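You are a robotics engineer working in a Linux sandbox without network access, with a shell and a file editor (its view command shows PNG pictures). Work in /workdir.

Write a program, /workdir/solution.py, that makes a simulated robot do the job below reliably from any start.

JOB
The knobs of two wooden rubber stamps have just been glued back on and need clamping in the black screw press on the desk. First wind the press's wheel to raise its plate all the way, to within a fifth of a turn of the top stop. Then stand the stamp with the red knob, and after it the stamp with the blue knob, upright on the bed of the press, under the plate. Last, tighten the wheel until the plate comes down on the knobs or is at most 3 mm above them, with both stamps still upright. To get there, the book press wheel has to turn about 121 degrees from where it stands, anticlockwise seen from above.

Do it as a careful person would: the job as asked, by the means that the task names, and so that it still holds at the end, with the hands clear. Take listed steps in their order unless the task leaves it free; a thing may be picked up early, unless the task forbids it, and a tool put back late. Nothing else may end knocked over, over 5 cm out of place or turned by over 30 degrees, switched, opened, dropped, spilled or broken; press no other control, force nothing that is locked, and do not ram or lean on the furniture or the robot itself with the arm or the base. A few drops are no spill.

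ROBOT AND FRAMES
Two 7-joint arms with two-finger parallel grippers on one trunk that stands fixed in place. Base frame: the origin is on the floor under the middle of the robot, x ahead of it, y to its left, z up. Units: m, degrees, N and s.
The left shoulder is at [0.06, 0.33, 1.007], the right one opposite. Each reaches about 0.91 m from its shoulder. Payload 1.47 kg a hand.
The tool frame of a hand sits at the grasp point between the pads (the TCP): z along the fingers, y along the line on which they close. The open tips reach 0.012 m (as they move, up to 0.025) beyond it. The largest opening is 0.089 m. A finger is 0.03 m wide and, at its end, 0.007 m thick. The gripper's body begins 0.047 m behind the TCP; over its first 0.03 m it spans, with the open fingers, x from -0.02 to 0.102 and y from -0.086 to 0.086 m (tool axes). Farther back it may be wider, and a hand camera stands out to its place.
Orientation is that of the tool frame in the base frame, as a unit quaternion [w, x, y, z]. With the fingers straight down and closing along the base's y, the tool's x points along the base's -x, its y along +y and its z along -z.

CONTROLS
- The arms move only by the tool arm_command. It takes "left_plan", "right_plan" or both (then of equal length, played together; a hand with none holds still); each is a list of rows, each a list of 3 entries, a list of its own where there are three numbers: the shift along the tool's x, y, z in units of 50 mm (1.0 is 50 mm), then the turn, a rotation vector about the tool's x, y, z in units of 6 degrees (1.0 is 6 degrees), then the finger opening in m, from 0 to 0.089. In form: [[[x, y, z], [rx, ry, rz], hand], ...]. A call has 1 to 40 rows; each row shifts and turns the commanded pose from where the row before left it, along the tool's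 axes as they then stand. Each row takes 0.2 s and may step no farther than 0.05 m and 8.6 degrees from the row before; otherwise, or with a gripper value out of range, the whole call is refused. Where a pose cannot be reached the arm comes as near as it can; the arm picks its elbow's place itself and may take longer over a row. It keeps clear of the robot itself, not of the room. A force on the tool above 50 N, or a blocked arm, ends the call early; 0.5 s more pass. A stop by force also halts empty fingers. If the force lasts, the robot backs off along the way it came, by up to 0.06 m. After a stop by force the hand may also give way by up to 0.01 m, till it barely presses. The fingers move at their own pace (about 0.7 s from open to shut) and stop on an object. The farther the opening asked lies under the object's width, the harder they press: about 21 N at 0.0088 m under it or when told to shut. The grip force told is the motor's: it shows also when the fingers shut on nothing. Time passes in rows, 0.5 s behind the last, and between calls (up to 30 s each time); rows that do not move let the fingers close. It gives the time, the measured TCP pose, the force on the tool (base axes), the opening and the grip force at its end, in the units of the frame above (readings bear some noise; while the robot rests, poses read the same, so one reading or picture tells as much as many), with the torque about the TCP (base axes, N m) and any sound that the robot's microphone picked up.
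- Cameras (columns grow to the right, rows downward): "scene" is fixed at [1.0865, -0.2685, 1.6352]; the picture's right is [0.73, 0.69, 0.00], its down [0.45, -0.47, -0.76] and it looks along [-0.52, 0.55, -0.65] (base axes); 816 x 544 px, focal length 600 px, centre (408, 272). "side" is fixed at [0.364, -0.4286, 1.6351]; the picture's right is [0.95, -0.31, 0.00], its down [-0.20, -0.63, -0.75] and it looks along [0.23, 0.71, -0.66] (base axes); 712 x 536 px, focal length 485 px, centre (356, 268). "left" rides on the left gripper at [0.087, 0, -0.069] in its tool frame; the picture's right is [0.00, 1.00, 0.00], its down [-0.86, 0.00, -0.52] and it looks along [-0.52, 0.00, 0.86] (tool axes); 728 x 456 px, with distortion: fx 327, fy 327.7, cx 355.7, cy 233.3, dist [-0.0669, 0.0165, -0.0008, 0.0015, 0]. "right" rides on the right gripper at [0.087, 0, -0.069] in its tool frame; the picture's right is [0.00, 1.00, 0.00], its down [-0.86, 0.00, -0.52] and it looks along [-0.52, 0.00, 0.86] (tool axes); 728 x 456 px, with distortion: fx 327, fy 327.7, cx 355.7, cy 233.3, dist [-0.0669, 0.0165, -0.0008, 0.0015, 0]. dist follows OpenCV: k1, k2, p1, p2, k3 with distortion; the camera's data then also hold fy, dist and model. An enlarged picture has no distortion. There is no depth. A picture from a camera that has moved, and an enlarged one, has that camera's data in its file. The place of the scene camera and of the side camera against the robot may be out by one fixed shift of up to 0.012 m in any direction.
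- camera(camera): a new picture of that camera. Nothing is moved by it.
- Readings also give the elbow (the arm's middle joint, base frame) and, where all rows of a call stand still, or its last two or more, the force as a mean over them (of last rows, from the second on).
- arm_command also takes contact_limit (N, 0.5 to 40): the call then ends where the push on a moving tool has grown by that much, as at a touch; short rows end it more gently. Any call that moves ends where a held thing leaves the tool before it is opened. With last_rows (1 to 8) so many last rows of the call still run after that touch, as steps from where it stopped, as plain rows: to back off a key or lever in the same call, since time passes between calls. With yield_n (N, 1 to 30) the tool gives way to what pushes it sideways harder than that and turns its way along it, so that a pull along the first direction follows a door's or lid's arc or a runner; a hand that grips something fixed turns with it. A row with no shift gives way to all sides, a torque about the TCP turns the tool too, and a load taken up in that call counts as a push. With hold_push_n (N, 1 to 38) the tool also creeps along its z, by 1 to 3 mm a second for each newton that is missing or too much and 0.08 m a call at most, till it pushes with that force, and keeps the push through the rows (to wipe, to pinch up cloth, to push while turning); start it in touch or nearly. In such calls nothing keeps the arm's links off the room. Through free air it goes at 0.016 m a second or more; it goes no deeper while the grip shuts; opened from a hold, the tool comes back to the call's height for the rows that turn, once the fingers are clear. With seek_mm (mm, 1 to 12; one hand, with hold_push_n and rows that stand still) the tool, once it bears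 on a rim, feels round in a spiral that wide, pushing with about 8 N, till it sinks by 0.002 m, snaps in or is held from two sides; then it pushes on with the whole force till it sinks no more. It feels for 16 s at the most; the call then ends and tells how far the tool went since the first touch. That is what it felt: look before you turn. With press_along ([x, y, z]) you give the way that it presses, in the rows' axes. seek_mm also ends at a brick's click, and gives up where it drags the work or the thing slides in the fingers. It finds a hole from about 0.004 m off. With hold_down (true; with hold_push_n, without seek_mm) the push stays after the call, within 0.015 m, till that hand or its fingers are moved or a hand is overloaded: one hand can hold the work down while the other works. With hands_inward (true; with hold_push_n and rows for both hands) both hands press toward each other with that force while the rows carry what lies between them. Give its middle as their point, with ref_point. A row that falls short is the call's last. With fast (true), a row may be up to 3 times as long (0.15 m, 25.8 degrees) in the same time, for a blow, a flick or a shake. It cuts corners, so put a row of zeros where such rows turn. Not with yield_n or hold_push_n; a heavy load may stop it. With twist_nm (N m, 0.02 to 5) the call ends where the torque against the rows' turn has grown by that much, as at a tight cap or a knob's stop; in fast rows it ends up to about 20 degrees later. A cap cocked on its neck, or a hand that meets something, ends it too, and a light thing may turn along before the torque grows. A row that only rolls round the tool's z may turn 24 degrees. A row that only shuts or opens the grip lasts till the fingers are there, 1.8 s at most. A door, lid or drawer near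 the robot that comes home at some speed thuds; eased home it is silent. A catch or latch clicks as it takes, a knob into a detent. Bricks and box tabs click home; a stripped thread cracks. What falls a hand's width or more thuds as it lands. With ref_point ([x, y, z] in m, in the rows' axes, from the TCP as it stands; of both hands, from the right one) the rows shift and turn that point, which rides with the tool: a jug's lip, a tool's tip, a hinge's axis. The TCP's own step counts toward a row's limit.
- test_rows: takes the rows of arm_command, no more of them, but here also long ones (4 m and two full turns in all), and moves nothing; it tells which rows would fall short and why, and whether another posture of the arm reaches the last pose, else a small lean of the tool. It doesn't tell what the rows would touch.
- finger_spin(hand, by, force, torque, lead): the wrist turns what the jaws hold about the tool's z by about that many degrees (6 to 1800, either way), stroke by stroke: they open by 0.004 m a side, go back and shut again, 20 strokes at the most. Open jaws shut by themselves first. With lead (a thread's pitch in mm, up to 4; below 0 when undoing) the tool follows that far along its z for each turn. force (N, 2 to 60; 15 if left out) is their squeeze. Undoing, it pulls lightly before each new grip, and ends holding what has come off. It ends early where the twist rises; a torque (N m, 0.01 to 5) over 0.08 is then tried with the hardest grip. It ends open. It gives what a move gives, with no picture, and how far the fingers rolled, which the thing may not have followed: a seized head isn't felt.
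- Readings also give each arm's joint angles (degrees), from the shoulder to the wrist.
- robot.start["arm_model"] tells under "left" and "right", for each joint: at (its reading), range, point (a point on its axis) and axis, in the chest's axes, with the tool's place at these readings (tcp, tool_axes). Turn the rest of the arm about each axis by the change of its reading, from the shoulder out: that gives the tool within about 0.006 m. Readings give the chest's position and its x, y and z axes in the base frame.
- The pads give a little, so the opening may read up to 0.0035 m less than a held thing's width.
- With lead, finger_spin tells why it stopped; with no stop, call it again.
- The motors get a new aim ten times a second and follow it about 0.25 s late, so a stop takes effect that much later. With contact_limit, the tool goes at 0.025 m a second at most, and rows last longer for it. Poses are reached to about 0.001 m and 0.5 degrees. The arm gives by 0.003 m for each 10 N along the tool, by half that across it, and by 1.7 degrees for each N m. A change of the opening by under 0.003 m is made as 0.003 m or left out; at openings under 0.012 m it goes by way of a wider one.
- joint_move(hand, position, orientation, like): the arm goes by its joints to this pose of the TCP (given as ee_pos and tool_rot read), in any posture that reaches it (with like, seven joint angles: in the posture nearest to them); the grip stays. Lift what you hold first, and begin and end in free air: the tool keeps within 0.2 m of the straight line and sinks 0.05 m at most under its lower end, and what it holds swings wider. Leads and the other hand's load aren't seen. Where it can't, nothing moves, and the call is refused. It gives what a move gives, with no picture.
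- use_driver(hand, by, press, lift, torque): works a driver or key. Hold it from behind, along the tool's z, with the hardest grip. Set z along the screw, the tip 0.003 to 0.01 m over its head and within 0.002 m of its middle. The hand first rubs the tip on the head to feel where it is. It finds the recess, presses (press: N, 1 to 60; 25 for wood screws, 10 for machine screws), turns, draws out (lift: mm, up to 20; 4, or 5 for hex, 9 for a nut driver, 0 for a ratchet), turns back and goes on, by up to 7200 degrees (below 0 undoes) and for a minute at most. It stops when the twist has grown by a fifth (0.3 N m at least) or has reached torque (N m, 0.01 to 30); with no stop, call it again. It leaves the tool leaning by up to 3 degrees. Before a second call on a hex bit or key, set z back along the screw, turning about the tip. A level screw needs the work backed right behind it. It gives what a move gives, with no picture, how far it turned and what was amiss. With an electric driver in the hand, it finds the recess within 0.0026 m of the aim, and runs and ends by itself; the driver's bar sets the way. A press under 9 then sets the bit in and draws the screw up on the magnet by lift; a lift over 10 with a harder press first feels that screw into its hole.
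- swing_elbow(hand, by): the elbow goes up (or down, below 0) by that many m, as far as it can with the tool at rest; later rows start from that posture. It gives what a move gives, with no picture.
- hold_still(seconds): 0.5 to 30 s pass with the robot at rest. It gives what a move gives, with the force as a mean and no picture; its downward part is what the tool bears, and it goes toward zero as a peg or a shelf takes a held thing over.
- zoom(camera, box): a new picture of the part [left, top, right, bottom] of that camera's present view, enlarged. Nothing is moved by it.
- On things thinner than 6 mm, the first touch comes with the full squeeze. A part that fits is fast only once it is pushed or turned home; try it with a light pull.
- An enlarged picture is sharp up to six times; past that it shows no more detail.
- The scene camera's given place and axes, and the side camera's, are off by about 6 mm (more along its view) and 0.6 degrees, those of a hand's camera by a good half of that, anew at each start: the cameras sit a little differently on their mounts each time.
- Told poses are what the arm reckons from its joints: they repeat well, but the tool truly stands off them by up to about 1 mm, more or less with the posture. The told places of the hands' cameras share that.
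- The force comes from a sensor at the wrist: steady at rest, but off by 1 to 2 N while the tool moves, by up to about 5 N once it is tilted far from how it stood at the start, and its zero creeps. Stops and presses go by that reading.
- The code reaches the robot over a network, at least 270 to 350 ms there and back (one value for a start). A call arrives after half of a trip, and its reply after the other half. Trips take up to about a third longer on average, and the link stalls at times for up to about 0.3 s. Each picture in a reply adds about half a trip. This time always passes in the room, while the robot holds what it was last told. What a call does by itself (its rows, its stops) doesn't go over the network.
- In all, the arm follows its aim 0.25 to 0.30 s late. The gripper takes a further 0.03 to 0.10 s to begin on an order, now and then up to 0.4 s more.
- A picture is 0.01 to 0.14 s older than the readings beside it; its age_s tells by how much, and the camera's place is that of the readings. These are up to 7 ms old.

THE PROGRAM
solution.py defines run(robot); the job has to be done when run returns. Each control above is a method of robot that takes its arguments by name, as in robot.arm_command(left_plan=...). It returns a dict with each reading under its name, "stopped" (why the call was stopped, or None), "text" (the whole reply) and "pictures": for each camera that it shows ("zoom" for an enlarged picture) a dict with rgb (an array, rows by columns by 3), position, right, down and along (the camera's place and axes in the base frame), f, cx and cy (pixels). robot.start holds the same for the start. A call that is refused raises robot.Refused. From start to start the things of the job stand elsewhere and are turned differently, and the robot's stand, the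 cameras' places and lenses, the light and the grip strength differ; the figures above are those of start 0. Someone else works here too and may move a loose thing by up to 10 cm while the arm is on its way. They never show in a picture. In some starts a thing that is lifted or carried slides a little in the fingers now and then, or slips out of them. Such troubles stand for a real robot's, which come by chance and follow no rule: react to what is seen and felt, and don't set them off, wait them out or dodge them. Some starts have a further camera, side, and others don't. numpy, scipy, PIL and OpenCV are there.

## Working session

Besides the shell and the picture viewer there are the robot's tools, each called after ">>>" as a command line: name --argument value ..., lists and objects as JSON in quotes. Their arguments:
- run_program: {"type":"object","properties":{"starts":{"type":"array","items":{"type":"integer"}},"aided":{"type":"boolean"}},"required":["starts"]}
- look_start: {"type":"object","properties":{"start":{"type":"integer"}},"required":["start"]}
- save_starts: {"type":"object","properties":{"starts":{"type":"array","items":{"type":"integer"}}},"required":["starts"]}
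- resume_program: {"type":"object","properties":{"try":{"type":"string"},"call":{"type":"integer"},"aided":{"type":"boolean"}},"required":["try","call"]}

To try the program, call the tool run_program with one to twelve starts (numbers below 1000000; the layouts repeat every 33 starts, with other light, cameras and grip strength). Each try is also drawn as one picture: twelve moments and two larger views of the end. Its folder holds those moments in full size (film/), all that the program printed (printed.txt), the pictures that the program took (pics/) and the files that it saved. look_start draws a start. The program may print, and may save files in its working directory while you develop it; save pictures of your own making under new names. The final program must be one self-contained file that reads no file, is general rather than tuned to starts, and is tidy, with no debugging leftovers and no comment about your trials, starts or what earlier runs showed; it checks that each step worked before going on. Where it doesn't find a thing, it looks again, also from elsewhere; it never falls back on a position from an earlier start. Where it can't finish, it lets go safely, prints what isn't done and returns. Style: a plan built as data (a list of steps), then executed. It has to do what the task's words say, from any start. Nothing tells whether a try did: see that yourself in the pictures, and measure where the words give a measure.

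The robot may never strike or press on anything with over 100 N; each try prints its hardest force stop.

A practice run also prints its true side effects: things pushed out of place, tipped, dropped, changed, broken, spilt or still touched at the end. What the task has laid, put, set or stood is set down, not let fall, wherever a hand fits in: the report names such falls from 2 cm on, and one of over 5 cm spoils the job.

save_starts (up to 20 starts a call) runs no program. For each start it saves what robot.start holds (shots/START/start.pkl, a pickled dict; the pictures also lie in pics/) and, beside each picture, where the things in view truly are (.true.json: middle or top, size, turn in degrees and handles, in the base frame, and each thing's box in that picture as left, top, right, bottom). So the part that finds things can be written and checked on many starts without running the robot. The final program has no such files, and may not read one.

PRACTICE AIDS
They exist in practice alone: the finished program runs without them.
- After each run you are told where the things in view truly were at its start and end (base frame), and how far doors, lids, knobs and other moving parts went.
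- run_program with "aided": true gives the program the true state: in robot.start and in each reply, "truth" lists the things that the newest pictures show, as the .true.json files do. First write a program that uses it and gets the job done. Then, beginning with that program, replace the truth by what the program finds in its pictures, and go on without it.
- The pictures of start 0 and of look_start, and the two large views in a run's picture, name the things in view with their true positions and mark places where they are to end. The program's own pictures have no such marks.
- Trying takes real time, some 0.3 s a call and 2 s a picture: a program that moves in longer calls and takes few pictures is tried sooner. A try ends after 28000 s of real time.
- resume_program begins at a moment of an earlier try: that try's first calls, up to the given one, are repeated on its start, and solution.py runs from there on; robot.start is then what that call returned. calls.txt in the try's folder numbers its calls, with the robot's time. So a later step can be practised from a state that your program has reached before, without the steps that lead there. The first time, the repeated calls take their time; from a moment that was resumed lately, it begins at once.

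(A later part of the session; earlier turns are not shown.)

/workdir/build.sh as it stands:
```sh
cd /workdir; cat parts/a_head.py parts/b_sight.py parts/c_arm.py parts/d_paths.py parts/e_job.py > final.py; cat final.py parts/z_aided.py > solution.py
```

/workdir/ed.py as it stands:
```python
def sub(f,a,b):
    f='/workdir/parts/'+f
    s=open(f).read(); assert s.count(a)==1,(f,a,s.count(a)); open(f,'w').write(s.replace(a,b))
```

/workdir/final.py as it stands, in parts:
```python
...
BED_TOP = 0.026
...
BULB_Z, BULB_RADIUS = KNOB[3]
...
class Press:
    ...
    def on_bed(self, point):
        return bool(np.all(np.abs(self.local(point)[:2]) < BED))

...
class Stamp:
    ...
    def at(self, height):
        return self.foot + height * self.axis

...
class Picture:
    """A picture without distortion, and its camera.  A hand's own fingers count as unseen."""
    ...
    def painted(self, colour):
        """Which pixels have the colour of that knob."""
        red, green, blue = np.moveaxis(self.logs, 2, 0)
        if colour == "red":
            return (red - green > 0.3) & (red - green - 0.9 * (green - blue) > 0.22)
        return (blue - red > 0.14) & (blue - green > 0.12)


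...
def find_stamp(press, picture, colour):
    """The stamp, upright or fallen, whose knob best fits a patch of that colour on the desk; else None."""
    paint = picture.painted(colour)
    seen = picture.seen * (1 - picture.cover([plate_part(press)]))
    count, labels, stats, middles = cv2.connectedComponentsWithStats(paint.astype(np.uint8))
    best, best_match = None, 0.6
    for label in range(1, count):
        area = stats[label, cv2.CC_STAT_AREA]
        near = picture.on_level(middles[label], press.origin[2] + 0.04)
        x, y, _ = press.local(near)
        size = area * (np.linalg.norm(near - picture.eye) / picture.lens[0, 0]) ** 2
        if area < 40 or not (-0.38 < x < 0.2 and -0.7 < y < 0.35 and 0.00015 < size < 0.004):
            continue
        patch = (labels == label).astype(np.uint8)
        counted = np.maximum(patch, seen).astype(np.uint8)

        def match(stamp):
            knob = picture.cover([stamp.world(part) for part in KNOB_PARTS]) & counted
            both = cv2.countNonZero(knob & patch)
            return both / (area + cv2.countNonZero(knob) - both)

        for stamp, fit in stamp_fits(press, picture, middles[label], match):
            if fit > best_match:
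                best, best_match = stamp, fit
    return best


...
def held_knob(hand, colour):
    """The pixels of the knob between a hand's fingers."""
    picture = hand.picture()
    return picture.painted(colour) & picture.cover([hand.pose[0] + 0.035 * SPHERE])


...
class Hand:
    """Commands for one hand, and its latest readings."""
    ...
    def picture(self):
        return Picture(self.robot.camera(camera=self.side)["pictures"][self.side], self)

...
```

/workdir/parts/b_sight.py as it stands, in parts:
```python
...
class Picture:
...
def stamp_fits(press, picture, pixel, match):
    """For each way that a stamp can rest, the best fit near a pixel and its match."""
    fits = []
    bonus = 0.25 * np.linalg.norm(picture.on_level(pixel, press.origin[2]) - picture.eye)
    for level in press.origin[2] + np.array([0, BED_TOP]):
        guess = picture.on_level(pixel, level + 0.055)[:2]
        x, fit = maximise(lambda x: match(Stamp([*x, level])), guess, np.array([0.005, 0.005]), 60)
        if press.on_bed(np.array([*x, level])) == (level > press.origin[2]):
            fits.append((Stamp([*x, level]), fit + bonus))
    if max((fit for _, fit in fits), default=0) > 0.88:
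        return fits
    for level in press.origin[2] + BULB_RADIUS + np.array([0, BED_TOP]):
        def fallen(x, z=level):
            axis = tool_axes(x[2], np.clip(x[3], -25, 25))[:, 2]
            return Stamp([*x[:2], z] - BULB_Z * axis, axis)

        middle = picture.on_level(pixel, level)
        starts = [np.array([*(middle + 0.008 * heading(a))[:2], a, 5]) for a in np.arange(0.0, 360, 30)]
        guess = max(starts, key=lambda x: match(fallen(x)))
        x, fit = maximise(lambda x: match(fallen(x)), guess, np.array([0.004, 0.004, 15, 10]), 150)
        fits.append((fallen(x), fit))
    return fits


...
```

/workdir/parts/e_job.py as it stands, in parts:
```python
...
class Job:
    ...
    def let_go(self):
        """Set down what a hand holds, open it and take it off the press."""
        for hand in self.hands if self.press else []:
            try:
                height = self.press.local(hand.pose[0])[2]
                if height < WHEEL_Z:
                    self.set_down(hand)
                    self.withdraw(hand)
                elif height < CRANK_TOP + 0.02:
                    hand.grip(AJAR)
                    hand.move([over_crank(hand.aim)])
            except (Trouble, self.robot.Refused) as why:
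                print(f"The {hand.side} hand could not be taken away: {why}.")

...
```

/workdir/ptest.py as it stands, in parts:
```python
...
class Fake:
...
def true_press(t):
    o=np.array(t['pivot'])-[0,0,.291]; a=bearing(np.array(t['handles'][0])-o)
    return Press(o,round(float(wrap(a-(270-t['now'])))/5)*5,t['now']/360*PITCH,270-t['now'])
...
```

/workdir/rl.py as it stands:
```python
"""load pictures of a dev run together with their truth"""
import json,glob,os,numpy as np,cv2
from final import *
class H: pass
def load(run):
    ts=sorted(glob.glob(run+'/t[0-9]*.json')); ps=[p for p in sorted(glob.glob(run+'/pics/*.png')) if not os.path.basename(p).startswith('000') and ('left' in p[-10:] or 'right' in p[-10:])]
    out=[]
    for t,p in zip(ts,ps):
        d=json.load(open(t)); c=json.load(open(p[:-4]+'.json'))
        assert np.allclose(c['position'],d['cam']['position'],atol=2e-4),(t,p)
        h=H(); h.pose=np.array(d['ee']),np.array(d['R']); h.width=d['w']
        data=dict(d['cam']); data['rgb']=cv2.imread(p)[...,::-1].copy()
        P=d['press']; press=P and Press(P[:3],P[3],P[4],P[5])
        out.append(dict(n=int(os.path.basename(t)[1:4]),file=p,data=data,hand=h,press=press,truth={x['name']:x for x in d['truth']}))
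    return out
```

View /workdir/view/a.png

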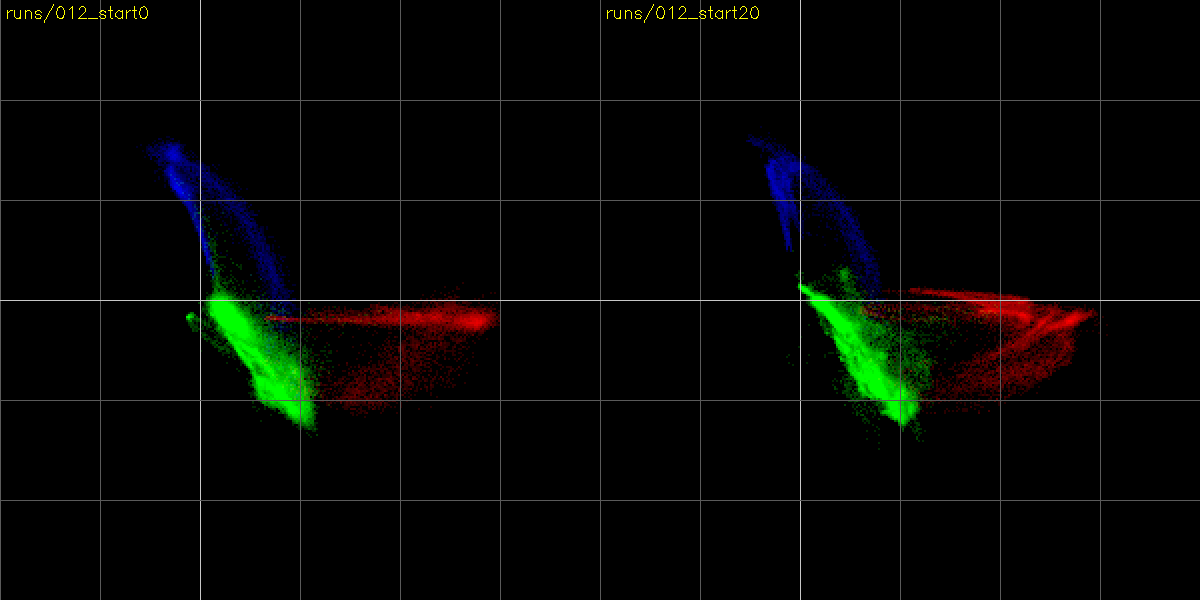

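```bash
cd /workdir && cat > stest.py <<'E'
import sys
from rl import *
from ptest import Fake,true_press
NM={'red':'sold stamp','blue':'paid stamp'}
def err(st,t):
    if st is None: return '   -  '
    if t is None: return '  ?!  '
    return '%4.1f%s'%(1000*np.linalg.norm((st.at(.04)-t['centre'])[:2]),'  ' if st.upright else 'T ')
for a in sys.argv[1:]:
    if a.isdigit():
        r=Fake(int(a)); tp=true_press(r.th['book press wheel'])
        ps=[Picture(d,Hand(r,s) if s in('left','right') else None) for s,d in sorted(r.start['pictures'].items())]
        print('%3s'%a,' | '.join(''.join(err(find_stamp(tp,p,c),r.th[NM[c]]) for p in ps) for c in NM),flush=True)
    else:
        print(a)
        for c in NM:
            print(' ',c,''.join('%d:'%e['n']+err(find_stamp(e['press'],Picture(e['data'],e['hand']),c),e['truth'].get(NM[c])).strip()+' ' for e in load(a) if e['press'] and (e['hand'].width>.04) and (e['hand'].pose[0][2]<1.0 or e['n']<12)),flush=True)
E
export OMP_NUM_THREADS=1; (python stest.py $(seq 0 32) > view/old.txt &) ; python stest.py runs/012_start0 runs/012_start20
cp final.py view/final_old.py
python - <<'E'
from ed import sub
sub('b_sight.py','''        """Which pixels have the colour of that knob."""
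        red, green, blue = np.moveaxis(self.logs, 2, 0)
        if colour == "red":
            return (red - green > 0.3) & (red - green - 0.9 * (green - blue) > 0.22)
        return (blue - red > 0.14) & (blue - green > 0.12)
''','''        """Which pixels have the colour of that knob, even where it mirrors the desk, and which have it in full."""
        red, green, blue = np.moveaxis(self.logs, 2, 0)
        purple = red + blue - 2 * green      # about the same for wood, black and white
        tinted = purple - np.median(purple) > 0.2
        if colour == "red":
            return tinted & (red - blue > 0.4), tinted & (red - blue > 0.6)
        return (tinted | (red - blue < -0.2)) & (red - blue < 0.45), red - blue < -0.14
''')
sub('b_sight.py','''    paint = picture.painted(colour)
''','''    paint, full = picture.painted(colour)
''')
sub('b_sight.py','''        counted = np.maximum(patch, seen).astype(np.uint8)
''','''        if full[labels == label].mean() < 0.25:
            continue
        counted = np.maximum(patch, seen).astype(np.uint8)
''')
sub('b_sight.py','picture.painted(colour) & picture.cover','picture.painted(colour)[0] & picture.cover')
E
sleep 45; sh build.sh; python stest.py runs/012_start0 runs/012_start20;  python stest.py $(seq 0 32) > view/new.txt; paste -d'#' view/old.txt view/new.txt
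```

```text
runs/012_start0
  red 6:12.2 9:3.7 51:2.9 53:2.6 64:1.9 68:- 70:- 81:3.4 85:5.4 146:3.7 
  blue 6:6.0 9:10.9 51:- 53:- 64:- 68:5.3 70:7.9 81:2.0 85:5.4 146:4.2 
runs/012_start20
  red 8:2.3 10:- 49:0.9 51:1.2 62:2.1 68:1.8 70:1.5 81:1.6 92:- 94:- 104:2.7 
  blue 8:- 10:2.4 49:3.3 51:5.7 62:- 68:- 70:- 81:- 92:1.8 94:4.0 104:29.9T 
runs/012_start0
  red 6:12.6 9:3.3 51:2.8 53:2.6 64:1.8 68:- 70:- 81:3.1 85:5.9 146:3.7 
  blue 6:8.9 9:4.3 51:- 53:- 64:- 68:2.9 70:2.6 81:1.5 85:3.9 146:2.3 
runs/012_start20
  red 8:2.4 10:- 49:0.8 51:1.2 62:2.7 68:1.7 70:1.5 81:1.5 92:- 94:- 104:3.1 
  blue 8:- 10:3.2 49:2.7 51:3.5 62:- 68:- 70:- 81:- 92:1.3 94:1.0 104:0.8 
  0  8.4   4.0  31.1   7.7   |  8.1   5.7  28.3   5.2  #  0  8.4   6.2  30.8   7.7   |  8.1   7.3  28.7   4.2  
  1  3.6   4.1  14.2  15.8   |  4.9   5.5  14.7   8.8  #  1  3.5   3.3  14.8  15.7   |  4.4   5.9  13.5  11.5  
  2  3.1   4.1  15.3  241.8   |  5.6   6.7  15.3  11.0  #  2  2.8   3.9  15.0  16.1   |  1.1   4.5  15.2  15.1  
  3  5.6   0.4   9.1  18.8   |  4.7   0.7  11.1   8.6  #  3  6.6   0.4   9.9  18.4   |  5.0   1.2   8.2  14.1  
  4  4.9   2.2  16.9  10.0   |  5.0   2.5  16.0   7.4  #  4  7.1   2.3  16.5  10.2   |  5.1   2.1  15.9   9.8  
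  5  9.7   9.2  14.5  12.1   |  7.6  13.3  16.8  14.1  #  5  9.7   9.8  14.7  10.1   |  8.4  13.2  14.5  12.5  
  6  5.4   6.7   3.8  11.3   |  8.7   7.0   4.2  10.5  #  6  5.6   6.6   2.7  11.6   |  4.4   5.3   3.7  12.2  
  7 13.8   7.7  13.0  10.1   | 12.7  12.0  11.9  11.3  #  7 13.8   7.9  12.5  12.1   | 11.6   9.7  12.1   9.9  
  8  6.4   4.8  16.8   5.4   | 12.3   2.0  11.4   9.6  #  8  6.0   4.0  18.4   5.9   |  5.3   5.2  14.8   8.9  
  9  7.4   2.1  16.4  11.1   |  2.7   1.9  14.7   7.1  #  9  6.6   1.7  16.0  10.1   |  5.8   2.1  16.0   7.4  
 10  7.2   4.7  22.2  18.5   |  5.0   1.4  24.1  15.2  # 10  6.9   4.7  22.1  17.5   |  5.3   4.0  24.3  16.8  
 11  6.3   3.8   9.3  277.9   |  2.5   3.6   7.1  13.5  # 11  5.4   3.7   9.0  14.9   |  5.9   3.8   8.5  13.4  
 12  8.7   6.2   5.2  16.3   |  7.6  11.7  11.1  15.2  # 12  9.0   6.7   5.9  16.1   |  7.7   8.0   7.2  17.7  
 13  9.9   0.6   5.9  10.8   |  5.0   1.9   5.6  15.8  # 13 10.5   0.7   5.3  11.8   |  9.1   1.4   5.8  13.6  
 14  3.7   3.3  163.6   8.5   |  3.1   1.1  18.3   8.9  # 14  3.3   4.7  16.1   7.5   |  3.2   2.1  14.5   8.9  
 15  7.5   3.4  12.7  375.4   |  9.0   5.6  11.5  10.9  # 15  8.2   3.6  12.4  13.5   |  7.4   2.8  13.7  11.2  
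 16  4.0   5.6   8.1  12.5   |  5.3   5.4   8.5  11.9  # 16  4.7   5.6   8.3  12.8   |  5.4   4.5   8.2  10.3  
 17  4.5   6.7  13.6   0.8   |  1.6   6.7  16.9   1.7  # 17  3.6   6.6  12.1   0.8   |  4.4   6.8  12.6   1.5  
 18  4.2  10.7  23.9  11.6   |  4.1  13.1  26.2  11.8  # 18  4.1  10.5  25.7  12.1   |  3.5  12.2  22.9  10.5  
 19  1.9   4.8   9.1   9.1   |  1.0   8.6   5.9  14.1  # 19  2.2   5.1   9.0   9.7   |  3.4   8.6   5.8  10.6  
 20  0.2   5.5  13.7   8.3   |  2.3   6.9  16.4   8.1  # 20  0.2   5.8  13.5   8.7   |  1.6   5.9  13.8   9.5  
 21  3.2   4.4  13.2   5.4   |  2.6   4.9  13.6   7.3  # 21  3.3   4.7  13.0   4.6   |  3.3   3.9  13.5   5.9  
 22  3.8   7.0   7.9   3.2   |  0.9   3.9   8.4  11.3  # 22  3.1   5.4   8.1   3.5   |  3.1   6.0   7.3   5.1  
 23  7.7   7.3   7.0  10.1   |    -   4.0   7.8   7.2  # 23  8.6   7.0   6.9  10.2   |  7.3   6.2   8.2   9.8  
 24  4.2   2.8  10.5   5.3   |  9.6   1.2   8.6   3.5  # 24  3.8   2.9  10.9   5.3   |  4.2   1.4  11.1   5.6  
 25  8.6   4.8  18.1  490.2   | 10.1   4.1  19.5  13.6  # 25  9.3   5.4  18.3  13.8   |  8.2   5.4  19.3  12.8  
 26  5.7   6.6  10.4   7.5   |  1.1  10.5  13.1   4.6  # 26  6.9   7.4  11.3   5.6   |  3.4   8.5  11.1   3.4  
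 27  5.1   4.9  10.5   1.2   |  4.2   4.5  13.5   1.6  # 27  3.9   4.9  10.1   1.2   |  5.1   4.1  12.6   0.1  
 28  2.5   5.2   5.4  12.1   |  3.3   4.4   2.1  11.9  # 28  2.3   5.1   5.5  12.1   |  0.8   4.4   5.4  11.9  
 29 10.0   8.1   7.0   4.3   |  5.8   8.3   7.3   2.1  # 29  9.4   7.8   6.9   4.6   |  8.0   7.7   9.7   4.4  
 30  2.9   1.5   7.0   9.4   |  5.5   4.0  10.3  12.1  # 30  4.0   1.6   7.8   9.6   |  5.4   4.1   7.8  11.2  
 31  2.5   4.7   3.0   4.7   |  6.5   4.7   4.9   5.2  # 31  3.8   5.3   3.1   5.6   |  3.9   5.6   2.7   3.9  
 32  1.4  10.2  435.6   6.9   |  1.1   6.2  13.3   5.0  # 32  1.4  10.8  11.7   7.0   |  3.0   5.8  11.1   6.7  
```

```bash
cd /workdir && python - <<'E'
from ed import sub
sub('b_sight.py','''        fits.append((fallen(x), fit))
''','''        if press.on_bed(fallen(x).at(BULB_Z)) == (level > press.origin[2] + BED_TOP):
            fits.append((fallen(x), fit))
''')
sub('e_job.py','''        """Set down what a hand holds, open it and take it off the press."""
''','''        """Set down what a hand holds, open it and take it off the press."""
        self.unseen = set(self.stamps)
''')
E
sh build.sh
```

```text
(no output)
```

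>>> run_program --starts '[20,23,30,18,2,3,4,5]' --aided true

```text
start 20: the program ran to its end; ended at 356 s after 179 calls; force stops 0; side effects: none; picture: runs/013_start20/film.png
truly, at the start (base frame, m): book press wheel middle [0.368, 0.814, 1.046], turned to 140.5 degrees (shut 0.0, open 1425.0); sold stamp middle [0.409, 0.496, 0.8], turned 162.0 degrees; paid stamp middle [0.311, 0.543, 0.8], turned -158.0 degrees
truly, at the end (base frame, m): book press wheel middle [0.381, 0.816, 1.046], turned to 293.4 degrees (shut 0.0, open 1425.0); sold stamp middle [0.265, 0.818, 0.825], turned -105.0 degrees; book press bed top [0.375, 0.813, 0.786], turned -45.0 degrees; paid stamp middle [0.327, 0.744, 0.825], turned -124.0 degrees
truly, parts that move: book press wheel turns from 0 (shut) to 1425 (open) degrees: 140.5 at the start, -0 to 293.8 on the way, 293.4 at the end; book press platen slides from 0 (shut) to 99 (open) mm: 9.8 at the start, 0 to 20.4 on the way, 20.4 at the end; typewriter a key slides from 0 (shut) to 5 (open) mm: -0 at the start, -0 to -0 on the way, -0 at the end; typewriter q key slides from 0 (shut) to 5 (open) mm: -0 at the start, -0 to -0 on the way, -0 at the end; typewriter z key slides from 0 (shut) to 5 (open) mm: -0 at the start, -0 to -0 on the way, -0 at the end; typewriter w key slides from 0 (shut) to 5 (open) mm: -0 at the start, -0 to -0 on the way, -0 at the end; typewriter s key slides from 0 (shut) to 5 (open) mm: -0 at the start, -0 to -0 on the way, -0 at the end; typewriter x key slides from 0 (shut) to 5 (open) mm: -0 at the start, -0 to -0 on the way, -0 at the end
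Done: both stamps stand under the plate, which is down on their knobs.

start 23: the program ran to its end; ended at 420 s after 206 calls; force stops 0; side effects: none; picture: runs/013_start23/film.png
truly, at the start (base frame, m): book press wheel middle [0.368, 0.814, 1.046], turned to 140.5 degrees (shut 0.0, open 1425.0); sold stamp middle [0.581, 0.341, 0.8], turned -150.0 degrees; paid stamp middle [0.472, 0.401, 0.8], turned -18.0 degrees
truly, at the end (base frame, m): book press wheel middle [0.381, 0.816, 1.046], turned to 293.4 degrees (shut 0.0, open 1425.0); sold stamp middle [0.278, 0.801, 0.825], turned -13.0 degrees; book press bed top [0.375, 0.813, 0.786], turned -45.0 degrees; paid stamp middle [0.332, 0.736, 0.825], turned 66.0 degrees
truly, parts that move: book press wheel turns from 0 (shut) to 1425 (open) degrees: 140.5 at the start, 0 to 293.6 on the way, 293.4 at the end; book press platen slides from 0 (shut) to 99 (open) mm: 9.8 at the start, 0 to 20.4 on the way, 20.4 at the end; typewriter q key slides from 0 (shut) to 5 (open) mm: -0 at the start, -0 to -0 on the way, -0 at the end; typewriter a key slides from 0 (shut) to 5 (open) mm: -0 at the start, -0 to -0 on the way, -0 at the end; typewriter w key slides from 0 (shut) to 5 (open) mm: -0 at the start, -0 to -0 on the way, -0 at the end; typewriter z key slides from 0 (shut) to 5 (open) mm: -0 at the start, -0 to -0 on the way, -0 at the end; typewriter s key slides from 0 (shut) to 5 (open) mm: -0 at the start, -0 to -0 on the way, -0 at the end; typewriter e key slides from 0 (shut) to 5 (open) mm: -0 at the start, -0 to -0 on the way, -0 at the end
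Done: both stamps stand under the plate, which is down on their knobs.

start 30: the program ran to its end; ended at 197 s after 104 calls; force stops 1, the hardest at 110 N; side effects: stamp sold tipped; picture: runs/013_start30/film.png
truly, at the start (base frame, m): book press wheel middle [0.814, -0.298, 1.046], turned to 140.5 degrees (shut 0.0, open 1425.0); sold stamp middle [0.403, -0.494, 0.8], turned 107.0 degrees; paid stamp middle [0.556, -0.273, 0.8], turned -60.0 degrees
truly, at the end (base frame, m): book press wheel middle [0.809, -0.309, 1.046], turned to 0.1 degrees (shut 0.0, open 1425.0); sold stamp middle [0.651, -0.201, 0.775], turned 153.0 degrees; paid stamp middle [0.556, -0.273, 0.8], turned -60.0 degrees
truly, parts that move: book press wheel turns from 0 (shut) to 1425 (open) degrees: 140.5 at the start, 0 to 140.5 on the way, 0.1 at the end; book press platen slides from 0 (shut) to 99 (open) mm: 9.8 at the start, 0 to 9.8 on the way, 0 at the end; typewriter q key slides from 0 (shut) to 5 (open) mm: -0 at the start, -0 to -0 on the way, -0 at the end; typewriter a key slides from 0 (shut) to 5 (open) mm: -0 at the start, -0 to -0 on the way, -0 at the end; typewriter z key slides from 0 (shut) to 5 (open) mm: -0 at the start, -0 to -0 on the way, -0 at the end; typewriter w key slides from 0 (shut) to 5 (open) mm: -0 at the start, -0 to -0 on the way, -0 at the end; typewriter s key slides from 0 (shut) to 5 (open) mm: -0 at the start, -0 to -0 on the way, -0 at the end; typewriter x key slides from 0 (shut) to 5 (open) mm: -0 at the start, -0 to -0 on the way, -0 at the end
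Could not stand the red stamp under the plate: it found no way there; nothing moved.
Could not stand the red stamp under the plate: the red stamp is out of reach.
Could not stand the red stamp under the plate: the arm was stopped: stopped (right hand): the force on the tool passed its limit at 110 N (the readings are from after the stop); the commanded pose is 
Could not stand the red stamp under the plate: the red stamp is out of reach.
Could not stand the red stamp under the plate: the red stamp is out of reach.
Could not stand the red stamp under the plate: the red stamp is out of reach.
Not done: stand the red stamp under the plate; stand the blue stamp under the plate; see that both stand there; bring the plate down on the knobs; see that both still stand there; take the hands away.

start 18: the program ran to its end; ended at 1454 s after 920 calls; force stops 0; side effects: stamp sold tipped; stamp sold on the floor; picture: runs/013_start18/film.png
truly, at the start (base frame, m): book press wheel middle [0.786, 0.315, 1.046], turned to 140.5 degrees (shut 0.0, open 1425.0); sold stamp middle [0.576, -0.039, 0.8], turned 122.0 degrees; paid stamp middle [0.636, -0.017, 0.8], turned 89.0 degrees
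truly, at the end (base frame, m): book press wheel middle [0.79, 0.304, 1.046], turned to 0.0 degrees (shut 0.0, open 1425.0); sold stamp middle [0.49, -0.2, 0.042], turned -45.0 degrees; book press bed top [0.79, 0.31, 0.786], turned -90.0 degrees; paid stamp middle [0.636, -0.017, 0.8], turned 89.0 degrees; book press platen middle [0.79, 0.31, 0.893], slid to 0.0 (shut 0.0, open 0.099)
truly, parts that move: book press wheel turns from 0 (shut) to 1425 (open) degrees: 140.5 at the start, -0 to 140.5 on the way, 0 at the end; book press platen slides from 0 (shut) to 99 (open) mm: 9.8 at the start, 0 to 9.8 on the way, 0 at the end; typewriter q key slides from 0 (shut) to 5 (open) mm: -0 at the start, -0 to -0 on the way, -0 at the end; typewriter a key slides from 0 (shut) to 5 (open) mm: -0 at the start, -0 to -0 on the way, -0 at the end; typewriter w key slides from 0 (shut) to 5 (open) mm: -0 at the start, -0 to -0 on the way, -0 at the end; typewriter z key slides from 0 (shut) to 5 (open) mm: -0 at the start, -0 to -0 on the way, -0 at the end; typewriter s key slides from 0 (shut) to 5 (open) mm: -0 at the start, -0 to -0 on the way, -0 at the end; typewriter e key slides from 0 (shut) to 5 (open) mm: -0 at the start, -0 to -0 on the way, -0 at the end
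Could not stand the red stamp under the plate: the red stamp doesn't get there.
Could not stand the red stamp under the plate: the red stamp doesn't get there.
Could not stand the red stamp under the plate: the red stamp doesn't get there.
Could not stand the red stamp under the plate: the red stamp doesn't get there.
Could not stand the red stamp under the plate: the red stamp doesn't get there.
Could not stand the red stamp under the plate: the red stamp doesn't get there.
Not done: stand the red stamp under the plate; stand the blue stamp under the plate; see that both stand there; bring the plate down on the knobs; see that both still stand there; take the hands away.

start 2: the program ran to its end; ended at 339 s after 168 calls; force stops 0; side effects: none; picture: runs/013_start2/film.png
truly, at the start (base frame, m): book press wheel middle [0.786, 0.315, 1.046], turned to 140.5 degrees (shut 0.0, open 1425.0); sold stamp middle [0.603, 0.003, 0.8], turned -48.0 degrees; paid stamp middle [0.563, 0.129, 0.8], turned -83.0 degrees
truly, at the end (base frame, m): book press wheel middle [0.796, 0.308, 1.046], turned to 293.4 degrees (shut 0.0, open 1425.0); sold stamp middle [0.711, 0.388, 0.825], turned -14.0 degrees; book press bed top [0.79, 0.31, 0.786], turned -90.0 degrees; paid stamp middle [0.711, 0.273, 0.825], turned -54.0 degrees
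truly, parts that move: book press wheel turns from 0 (shut) to 1425 (open) degrees: 140.5 at the start, 0 to 293.6 on the way, 293.4 at the end; book press platen slides from 0 (shut) to 99 (open) mm: 9.8 at the start, 0 to 20.4 on the way, 20.4 at the end; typewriter z key slides from 0 (shut) to 5 (open) mm: -0 at the start, -0 to -0 on the way, -0 at the end; typewriter a key slides from 0 (shut) to 5 (open) mm: -0 at the start, -0 to -0 on the way, -0 at the end; typewriter q key slides from 0 (shut) to 5 (open) mm: -0 at the start, -0 to -0 on the way, -0 at the end; typewriter x key slides from 0 (shut) to 5 (open) mm: -0 at the start, -0 to -0 on the way, -0 at the end; typewriter s key slides from 0 (shut) to 5 (open) mm: -0 at the start, -0 to -0 on the way, -0 at the end; typewriter w key slides from 0 (shut) to 5 (open) mm: -0 at the start, -0 to -0 on the way, -0 at the end
Done: both stamps stand under the plate, which is down on their knobs.

start 3: the program ran to its end; ended at 321 s after 168 calls; force stops 0; side effects: none; picture: runs/013_start3/film.png
truly, at the start (base frame, m): book press wheel middle [0.786, 0.315, 1.046], turned to 140.5 degrees (shut 0.0, open 1425.0); sold stamp middle [0.638, -0.076, 0.8], turned -178.0 degrees; paid stamp middle [0.53, 0.087, 0.8], turned -107.0 degrees
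truly, at the end (base frame, m): book press wheel middle [0.796, 0.307, 1.046], turned to 293.0 degrees (shut 0.0, open 1425.0); sold stamp middle [0.708, 0.234, 0.825], turned 171.0 degrees; book press bed top [0.79, 0.31, 0.786], turned -90.0 degrees; paid stamp middle [0.711, 0.35, 0.825], turned -75.0 degrees
truly, parts that move: book press wheel turns from 0 (shut) to 1425 (open) degrees: 140.5 at the start, -0 to 293.1 on the way, 293 at the end; book press platen slides from 0 (shut) to 99 (open) mm: 9.8 at the start, 0 to 20.4 on the way, 20.4 at the end; typewriter z key slides from 0 (shut) to 5 (open) mm: -0 at the start, -0 to -0 on the way, -0 at the end; typewriter a key slides from 0 (shut) to 5 (open) mm: -0 at the start, -0 to -0 on the way, -0 at the end; typewriter q key slides from 0 (shut) to 5 (open) mm: -0 at the start, -0 to -0 on the way, -0 at the end; typewriter x key slides from 0 (shut) to 5 (open) mm: -0 at the start, -0 to -0 on the way, -0 at the end; typewriter s key slides from 0 (shut) to 5 (open) mm: -0 at the start, -0 to -0 on the way, -0 at the end; typewriter w key slides from 0 (shut) to 5 (open) mm: -0 at the start, -0 to -0 on the way, -0 at the end
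Done: both stamps stand under the plate, which is down on their knobs.

start 4: the program ran to its end; ended at 411 s after 218 calls; force stops 0; side effects: none; picture: runs/013_start4/film.png
truly, at the start (base frame, m): book press wheel middle [0.786, 0.315, 1.046], turned to 140.5 degrees (shut 0.0, open 1425.0); sold stamp middle [0.639, -0.031, 0.8], turned -84.0 degrees; paid stamp middle [0.575, 0.039, 0.8], turned 122.0 degrees
truly, at the end (base frame, m): book press wheel middle [0.796, 0.307, 1.046], turned to 293.4 degrees (shut 0.0, open 1425.0); sold stamp middle [0.718, 0.378, 0.825], turned -87.0 degrees; book press bed top [0.79, 0.31, 0.786], turned -90.0 degrees; paid stamp middle [0.723, 0.251, 0.825], turned 176.0 degrees
truly, parts that move: book press wheel turns from 0 (shut) to 1425 (open) degrees: 140.5 at the start, 0 to 293.8 on the way, 293.4 at the end; book press platen slides from 0 (shut) to 99 (open) mm: 9.8 at the start, 0 to 20.4 on the way, 20.4 at the end; typewriter q key slides from 0 (shut) to 5 (open) mm: -0 at the start, -0 to -0 on the way, -0 at the end; typewriter a key slides from 0 (shut) to 5 (open) mm: -0 at the start, -0 to -0 on the way, -0 at the end; typewriter z key slides from 0 (shut) to 5 (open) mm: -0 at the start, -0 to -0 on the way, -0 at the end; typewriter w key slides from 0 (shut) to 5 (open) mm: -0 at the start, -0 to -0 on the way, -0 at the end; typewriter s key slides from 0 (shut) to 5 (open) mm: -0 at the start, -0 to -0 on the way, -0 at the end; typewriter x key slides from 0 (shut) to 5 (open) mm: -0 at the start, -0 to -0 on the way, -0 at the end
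Done: both stamps stand under the plate, which is down on their knobs.

start 5: the program ran to its end; ended at 330 s after 177 calls; force stops 0; side effects: none; picture: runs/013_start5/film.png
truly, at the start (base frame, m): book press wheel middle [0.786, 0.265, 1.046], turned to 140.5 degrees (shut 0.0, open 1425.0); sold stamp middle [0.592, -0.092, 0.8], turned 154.0 degrees; paid stamp middle [0.632, 0.177, 0.8], turned -120.0 degrees
truly, at the end (base frame, m): book press wheel middle [0.796, 0.257, 1.046], turned to 293.4 degrees (shut 0.0, open 1425.0); sold stamp middle [0.713, 0.268, 0.825], turned -158.0 degrees; book press bed top [0.79, 0.26, 0.786], turned -90.0 degrees; paid stamp middle [0.717, 0.18, 0.825], turned -130.0 degrees
truly, parts that move: book press wheel turns from 0 (shut) to 1425 (open) degrees: 140.5 at the start, -0 to 293.8 on the way, 293.4 at the end; book press platen slides from 0 (shut) to 99 (open) mm: 9.8 at the start, 0 to 20.4 on the way, 20.4 at the end; typewriter q key slides from 0 (shut) to 5 (open) mm: -0 at the start, -0 to -0 on the way, -0 at the end; typewriter a key slides from 0 (shut) to 5 (open) mm: -0 at the start, -0 to -0 on the way, -0 at the end; typewriter w key slides from 0 (shut) to 5 (open) mm: -0 at the start, -0 to -0 on the way, -0 at the end; typewriter z key slides from 0 (shut) to 5 (open) mm: -0 at the start, -0 to -0 on the way, -0 at the end; typewriter s key slides from 0 (shut) to 5 (open) mm: -0 at the start, -0 to -0 on the way, -0 at the end; typewriter e key slides from 0 (shut) to 5 (open) mm: -0 at the start, -0 to -0 on the way, -0 at the end
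Done: both stamps stand under the plate, which is down on their knobs.
```

```bash
cd /workdir; grep -v "CRANK\|picture" runs/013_start30/log.txt | sed -n '/WAY ways_into/,$p' | cut -c1-250
```

```text
  WAY ways_into_press 0.3s ({'dip': 14.735, 'roll': 0.0, 'azimuth': -58.477, 'facing': -1.938, 'spot': [-0.076, 0.044, 0.026], 'height': 0.037, 'hold': 0.011, 'via': [-0.129, -0.167, 0.0]}, array([-38., -32.,  53., 172., -92.,  45., 155.]))
#40 83 joint r [ 0.5918 -0.3752  1.0887] F [-1.5 -1.5  1. ] w 0.0559 [-40 -20  38 134 -92  23 114]  dq 2  
#41 85 joint r [ 0.4531 -0.4457  1.0459] F [-2.1 -1.9  1.8] w 0.0559 [-37 -42  40 160 -93  37 136]  dq 1  
Could not stand the red stamp under the plate: it found no way there; nothing moved.
  WAY  0.0s ({'tcp': [0.36, -0.401, 0.865]}, array([ 12., -19.,   7., 167., -71.,  58., 141.]))
#43 87 joint r [ 0.3602 -0.4019  0.8643] F [-1.6 -1.1  1.9] w 0.0559 [ 12 -19   8 167 -70  58 141]  dq 1  
#44 89 arm_c r [ 0.3602 -0.4019  0.8643] F [-1.6 -1.3  1.8] w 0.0888 [ 11 -19   8 167 -70  58 141]   
  STAMP red (array([-0.153, -0.424,  0.   ]), array([0., 0., 1.])) ('true', [0.403, -0.494, 0.8], 0, 'err [ 1.  -0.9  2.2]')
  STAMP blue None ('true', [0.556, -0.273, 0.8], 0, '')
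  WAY ways_into_press 0.3s ({'dip': 16.612, 'roll': 0.0, 'azimuth': -100.528, 'facing': -4.246, 'spot': [-0.08, -0.02, 0.026], 'height': 0.037, 'hold': 0.011, 'via': [-0.134, -0.285, 0.0]}, array([  6.,  13.,  10., 133., -60.,  92., 151.]))
#46 91 joint r [ 0.4128 -0.447   0.9045] F [-2.4 -1.2  2.6] w 0.0888 [  8  13   8 133 -60  91 151]  dq 2  
  STAMP red (array([-0.155, -0.424,  0.   ]), array([0., 0., 1.])) ('true', [0.403, -0.494, 0.8], 0, 'err [-0.3  0.5  2.2]')
  STAMP blue None ('true', [0.556, -0.273, 0.8], 0, '')
#48 95 arm_c r [ 0.4043 -0.4836  0.8625] F [-2.7 -1.1  2.6] w 0.0559 [  6  17   5 136 -65  85 156]   
  STAMP red (array([-0.154, -0.424,  0.   ]), array([0., 0., 1.])) ('true', [0.403, -0.494, 0.8], 0, 'err [0.5 0.5 2.2]')
  STAMP blue None ('true', [0.556, -0.273, 0.8], 0, '')
#50 98 arm_c r [ 0.4055 -0.4833  0.8178] F [-2.4 -1.4  2.3] w 0.0559 [  3  25   7 134 -67  84 161]   
#51 100 arm_c r [ 0.4052 -0.4833  0.8174] F [-2.3 -1.3  2.5] w 0.0271 [  3  25   7 134 -67  84 161]   
  HELD 10055  (0, array([-12.6,   0.2,  15.2]))
#53 102 arm_c r [ 0.405  -0.4836  0.8545] F [-2.3 -1.4  1.6] w 0.0271 [  4  19   7 136 -66  85 157]   
#54 107 arm_c r [ 0.6592 -0.1938  0.8542] F [-2.1 -1.8  1.4] w 0.0 [ 21  41  16 100 -90  82 139]  stopped in row 21 (right hand): the held thing left the tool; the commanded pose is now the measured one 
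#55 108 arm_c r [ 0.6514 -0.1839  0.8545] F [-2.2 -1.9  1.6] w 0.0 [ 22  41  16 101 -90  82 140]   
#56 110 arm_c r [ 0.6331 -0.1609  0.9429] F [-1.9 -1.6  1.7] w 0.0 [ 23  31  19 103 -84  86 132]   
#57 112 arm_c r [ 0.6334 -0.1612  0.9429] F [-1.9 -1.7  1.7] w 0.0559 [ 23  31  19 103 -84  86 132]   
  WAY  0.0s ({'tcp': [0.586, -0.113, 0.897]}, array([ 18.,  26.,  26., 107., -70.,  73., 128.]))
#58 113 joint r [ 0.5864 -0.1134  0.8968] F [-1.2 -1.4  1.5] w 0.0559 [ 18  26  25 107 -70  72 128]  dq 0  
#59 115 arm_c r [ 0.5869 -0.1136  0.8971] F [-1.2 -1.   1.1] w 0.0888 [ 18  26  25 107 -70  72 128]   
  STAMP red (array([-0.177, -0.08 ,  0.022]), array([ 0.48,  0.87, -0.13])) ('true', [0.651, -0.201, 0.775], 91, 'err [-0.3  0.4  3.7]')
  STAMP blue (array([-0.202, -0.162,  0.   ]), array([0., 0., 1.])) ('true', [0.556, -0.273, 0.8], 0, 'err [-0.5 -3.1  2.2]')
  WAY ways_onto_desk 0.2s ({'dip': 15.321, 'roll': 0.0, 'spot': [-0.209, 0.067, 0.0], 'azimuth': 21.759, 'facing': 29.511, 'height': 0.1, 'hold': 0.016, 'via': [-0.192, 0.035, 0.0]}, array([  8.,  61.,  36.,  39., -43., 105., -32.]))
#61 117 joint r [ 0.6265 -0.1328  0.9272] F [-1.4 -1.1  1.3] w 0.0888 [ 16  31  25  94 -64  78  98]  dq 1  
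#62 119 joint r [ 0.657  -0.1569  0.953 ] F [-1.5 -0.7  1.2] w 0.0888 [ 13  36  26  80 -58  85  67]  dq 2  
#63 121 joint r [ 0.6662 -0.1558  0.9399] F [-1.3 -0.6  1.5] w 0.0888 [ 12  44  29  66 -52  92  34]  dq 1  
#64 123 joint r [ 0.67   -0.1604  0.9237] F [-0.7 -0.3  1.4] w 0.0888 [ 10  53  32  52 -47  99   1]  dq 1  
#65 124 joint r [ 0.6665 -0.1716  0.9028] F [-0.5 -0.8  0.3] w 0.0888 [  8  61  36  39 -43 106 -32]  dq 0  
  STAMP red (array([-0.176, -0.076,  0.016]), array([ 0.46,  0.89, -0.03])) ('true', [0.651, -0.201, 0.775], 91, 'err [1.7 3.3 1.6]')
  STAMP blue (array([-0.203, -0.157,  0.   ]), array([0., 0., 1.])) ('true', [0.556, -0.273, 0.8], 0, 'err [1.9 1.8 2.2]')
#67 129 arm_c r [ 0.6602 -0.183   0.8365] F [-0.3 -0.5  1. ] w 0.0559 [ -4  54  39  66 -41  86 -27]   
  STAMP red (array([ 0.091, -0.23 ,  0.   ]), array([0., 0., 1.])) ('true', [0.651, -0.201, 0.775], 91, 'err [  63.1 -330.3   27.2]')
  STAMP blue (array([-0.205, -0.159,  0.   ]), array([0., 0., 1.])) ('true', [0.556, -0.273, 0.8], 0, 'err [-0.9  1.5  2.2]')
#69 130 arm_c r [ 0.6604 -0.1831  0.8367] F [-0.3 -0.6  0.7] w 0.0559 [ -4  54  39  66 -41  86 -27]   
  STAMP red (array([ 0.064, -0.193,  0.   ]), array([0., 0., 1.])) ('true', [0.651, -0.201, 0.775], 91, 'err [  70.3 -285.2   27.2]')
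  STAMP blue (array([-0.205, -0.16 ,  0.   ]), array([0., 0., 1.])) ('true', [0.556, -0.273, 0.8], 0, 'err [-1.   1.5  2.2]')
#71 133 arm_c r [ 0.664  -0.1752  0.9453] F [-0.4 -0.4  0.2] w 0.0559 [  2  52  38  49 -38 100 -33]   
  WAY ways_into_press 0.6s None
  WAY ways_onto_desk 0.6s None
  WAY ways_into_press 0.6s None
#72 137 joint r [ 0.5819 -0.147   1.0201] F [-0.6 -0.5  1.3] w 0.0559 [  3  34  40  68 -37 104 -27]  dq 1  
#73 138 joint r [ 0.5174 -0.3046  1.2388] F [ 0.  -0.1  0.4] w 0.0559 [ -6   2  20  71 -18 104 -30]  dq 0  
#74 140 joint r [ 0.326  -0.4015  1.4085] F [-0.2 -0.6  0.2] w 0.0559 [-14 -30   0  75   0 105 -33]  dq 1  
  WAY ways_into_press 0.5s None
  WAY ways_onto_desk 0.5s None
  WAY ways_into_press 0.5s None
Could not stand the red stamp under the plate: the red stamp is out of reach.
  WAY  0.0s ({'tcp': [0.62, -0.42, 0.923]}, array([ 17.,  19.,  -7., 123.,  86., -31., -52.]))
#75 145 joint r [ 0.5538 -0.2724  1.3416] F [ 0.2 -1.2 -1. ] w 0.0559 [ -2 -18   2  94  20  61 -38]  dq 2  
#76 147 joint r [ 0.6582 -0.1798  1.2066] F [ 0.3 -1.3 -1.2] w 0.0559 [ 11  -7   3 113  38  17 -42]  dq 2  
#77 150 joint r [ 0.6269 -0.1964  1.0233] F [-0.5 -1.7 -0.8] w 0.0559 [ 20   5   8 132  58 -28 -47]  dq 6  
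#78 151 joint r [ 0.6271 -0.1963  1.0238] F [-0.3 -1.7 -0.5] w 0.0559 [ 20   5   8 132  58 -28 -48]  dq 6  
#79 152 joint r [ 0.6195 -0.4211  0.9225] F [-1.2 -1.5  0.6] w 0.0559 [ 18  19  -7 123  86 -31 -52]  dq 1  
#80 154 arm_c r [ 0.6195 -0.4203  0.9233] F [-1.  -1.4  0.5] w 0.0888 [ 18  19  -7 123  86 -31 -52]   
  STAMP red None ('true', [0.651, -0.201, 0.775], 91, '')
  STAMP blue None ('true', [0.556, -0.273, 0.8], 0, '')
  WAY  0.0s ({'tcp': [0.674, -0.139, 0.855]}, array([ 40.,  59.,   0.,  82., -91.,  95., 141.]))
#82 156 joint r [ 0.6179 -0.3325  1.0274] F [-1.5 -1.1  0.9] w 0.0888 [ 46  11 -26 134  64 -44 -41]  dq 2  
#83 158 joint r [ 0.5786 -0.207   1.0924] F [-0.6 -2.1 -0.1] w 0.0888 [ 76   3 -46 146  40 -57 -29]  dq 3  
#84 160 joint r [0.6175 0.014  1.0501] F [ 0.3 -1.4 -1.1] w 0.0888 [ 64  12 -30 124  13 -15   4]  dq 4  
#85 162 joint r [0.6171 0.0522 0.9838] F [ 0.  -1.  -0.7] w 0.0888 [ 54  21 -19 102 -23  27  46]  dq 1  
#86 164 joint r [ 0.6714 -0.0539  1.0348] F [-1.4 -1.2  0.8] w 0.0888 [ 44  30  -8  80 -53  68  83]  dq 0  
#87 166 joint r [ 0.6774 -0.109   0.9314] F [-1.9 -1.9  1.5] w 0.0888 [ 43  44  -5  81 -71  81 112]  dq 1  
#88 168 joint r [ 0.6736 -0.1384  0.8548] F [-2.6 -2.3  1.7] w 0.0888 [ 40  59   0  82 -90  95 141]  dq 0  
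  STAMP red (array([-0.184, -0.079,  0.027]), array([ 0.53,  0.82, -0.22])) ('true', [0.651, -0.201, 0.775], 91, 'err [-2.8  3.5  5.6]')
  STAMP blue (array([-0.206, -0.164,  0.   ]), array([0., 0., 1.])) ('true', [0.556, -0.273, 0.8], 0, 'err [-4.7 -1.5  2.2]')
  WAY ways_onto_desk 0.5s None
#90 170 joint r [ 0.6642 -0.2797  1.0078] F [-3.9 -0.1  2.9] w 0.0888 [ 28  38   0  82 -70  96 141]  dq 25 MISS [ 13.  15.   0.  78. -45. 100. 141.] stopped (right hand): the force on the tool passed its limit at 110 N (the readings are from after th
Could not stand the red stamp under the plate: the arm was stopped: stopped (right hand): the force on the tool passed its limit at 110 N (the readings are from after the stop); the commanded pose is now the measured one.
  WAY  0.0s ({'tcp': [0.554, -0.155, 0.92]}, array([ 25.,  12.,  12., 121., -65.,  62., 124.]))
#91 172 joint r [ 0.5536 -0.1547  0.9197] F [-1.5 -1.5  1.1] w 0.0888 [ 25  12  13 121 -65  62 124]  dq 0  
  STAMP red (array([-0.18 , -0.08 ,  0.027]), array([ 0.51,  0.83, -0.21])) ('true', [0.651, -0.201, 0.775], 91, 'err [-1.5  1.5  5.5]')
  STAMP blue (array([-0.202, -0.161,  0.   ]), array([0., 0., 1.])) ('true', [0.556, -0.273, 0.8], 0, 'err [-0.3 -1.8  2.2]')
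  WAY ways_onto_desk 0.4s None
#93 176 joint r [ 0.5309 -0.3618  1.1917] F [-1.1 -0.9  0.9] w 0.0888 [  5  -9   6  98 -32  84 124]  dq 0  
#94 178 joint r [ 0.3271 -0.4006  1.4071] F [-0.2 -0.9 -0.5] w 0.0888 [-16 -30   0  76   1 104 123]  dq 1  
  WAY ways_onto_desk 0.4s None
Could not stand the red stamp under the plate: the red stamp is out of reach.
  WAY  0.0s ({'tcp': [0.56, -0.152, 0.922]}, array([ 44.,  13., -10., 117., -51.,  57., 115.]))
#95 180 joint r [ 0.5389 -0.3562  1.1917] F [-0.5 -0.5  0.5] w 0.0888 [ 14  -9  -5  96 -25  81 119]  dq 0  
#96 183 joint r [ 0.56   -0.1523  0.9215] F [-1.2 -0.9  0.8] w 0.0888 [ 44  13 -11 117 -50  57 114]  dq 0  
  STAMP red (array([-0.177, -0.08 ,  0.024]), array([ 0.48,  0.86, -0.17])) ('true', [0.651, -0.201, 0.775], 91, 'err [-0.5  0.1  4.6]')
  STAMP blue (array([-0.202, -0.162,  0.   ]), array([0., 0., 1.])) ('true', [0.556, -0.273, 0.8], 0, 'err [-0.1 -2.2  2.2]')
  WAY ways_onto_desk 0.5s None
#98 186 joint r [ 0.541  -0.3544  1.1917] F [-0.3 -1.   0.5] w 0.0888 [ 16  -8  -7  96 -25  81 114]  dq 2  
#99 187 joint r [ 0.3257 -0.4014  1.4081] F [-0.3 -0.8  0.4] w 0.0888 [-16 -30   0  75   1 105 114]  dq 1  
  WAY ways_onto_desk 0.5s None
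Could not stand the red stamp under the plate: the red stamp is out of reach.
  WAY  0.0s ({'tcp': [0.537, -0.166, 0.913]}, array([-26.,  11.,  63., 131., -79.,  60., 126.]))
#100 190 joint r [ 0.5285 -0.3786  1.1733] F [-1.4 -0.8  1.4] w 0.0888 [-16  -9  28 103 -40  83 121]  dq 5  
#101 192 joint r [ 0.5376 -0.167   0.9127] F [-1.3 -0.9  0.9] w 0.0888 [-23  10  60 131 -78  59 126]  dq 4  
  STAMP red (array([-0.178, -0.08 ,  0.022]), array([ 0.49,  0.86, -0.14])) ('true', [0.651, -0.201, 0.775], 91, 'err [-0.5  1.   4. ]')
  STAMP blue (array([-0.202, -0.161,  0.   ]), array([0., 0., 1.])) ('true', [0.556, -0.273, 0.8], 0, 'err [ 0.  -2.   2.2]')
  WAY ways_onto_desk 0.5s None
#103 195 joint r [ 0.5283 -0.376   1.1777] F [-1.4 -0.8  1.4] w 0.0888 [-19 -10  30 103 -39  82 126]  dq 0  
#104 197 joint r [ 0.3265 -0.401   1.4076] F [-0.4 -0.8 -0.2] w 0.0888 [-17 -30   1  75   1 105 125]  dq 2  
  WAY ways_onto_desk 0.5s None
Could not stand the red stamp under the plate: the red stamp is out of reach.
Not done: stand the red stamp under the plate; stand the blue stamp under the plate; see that both stand there; bring the plate down on the knobs; see that both still stand there; take the hands away.
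```

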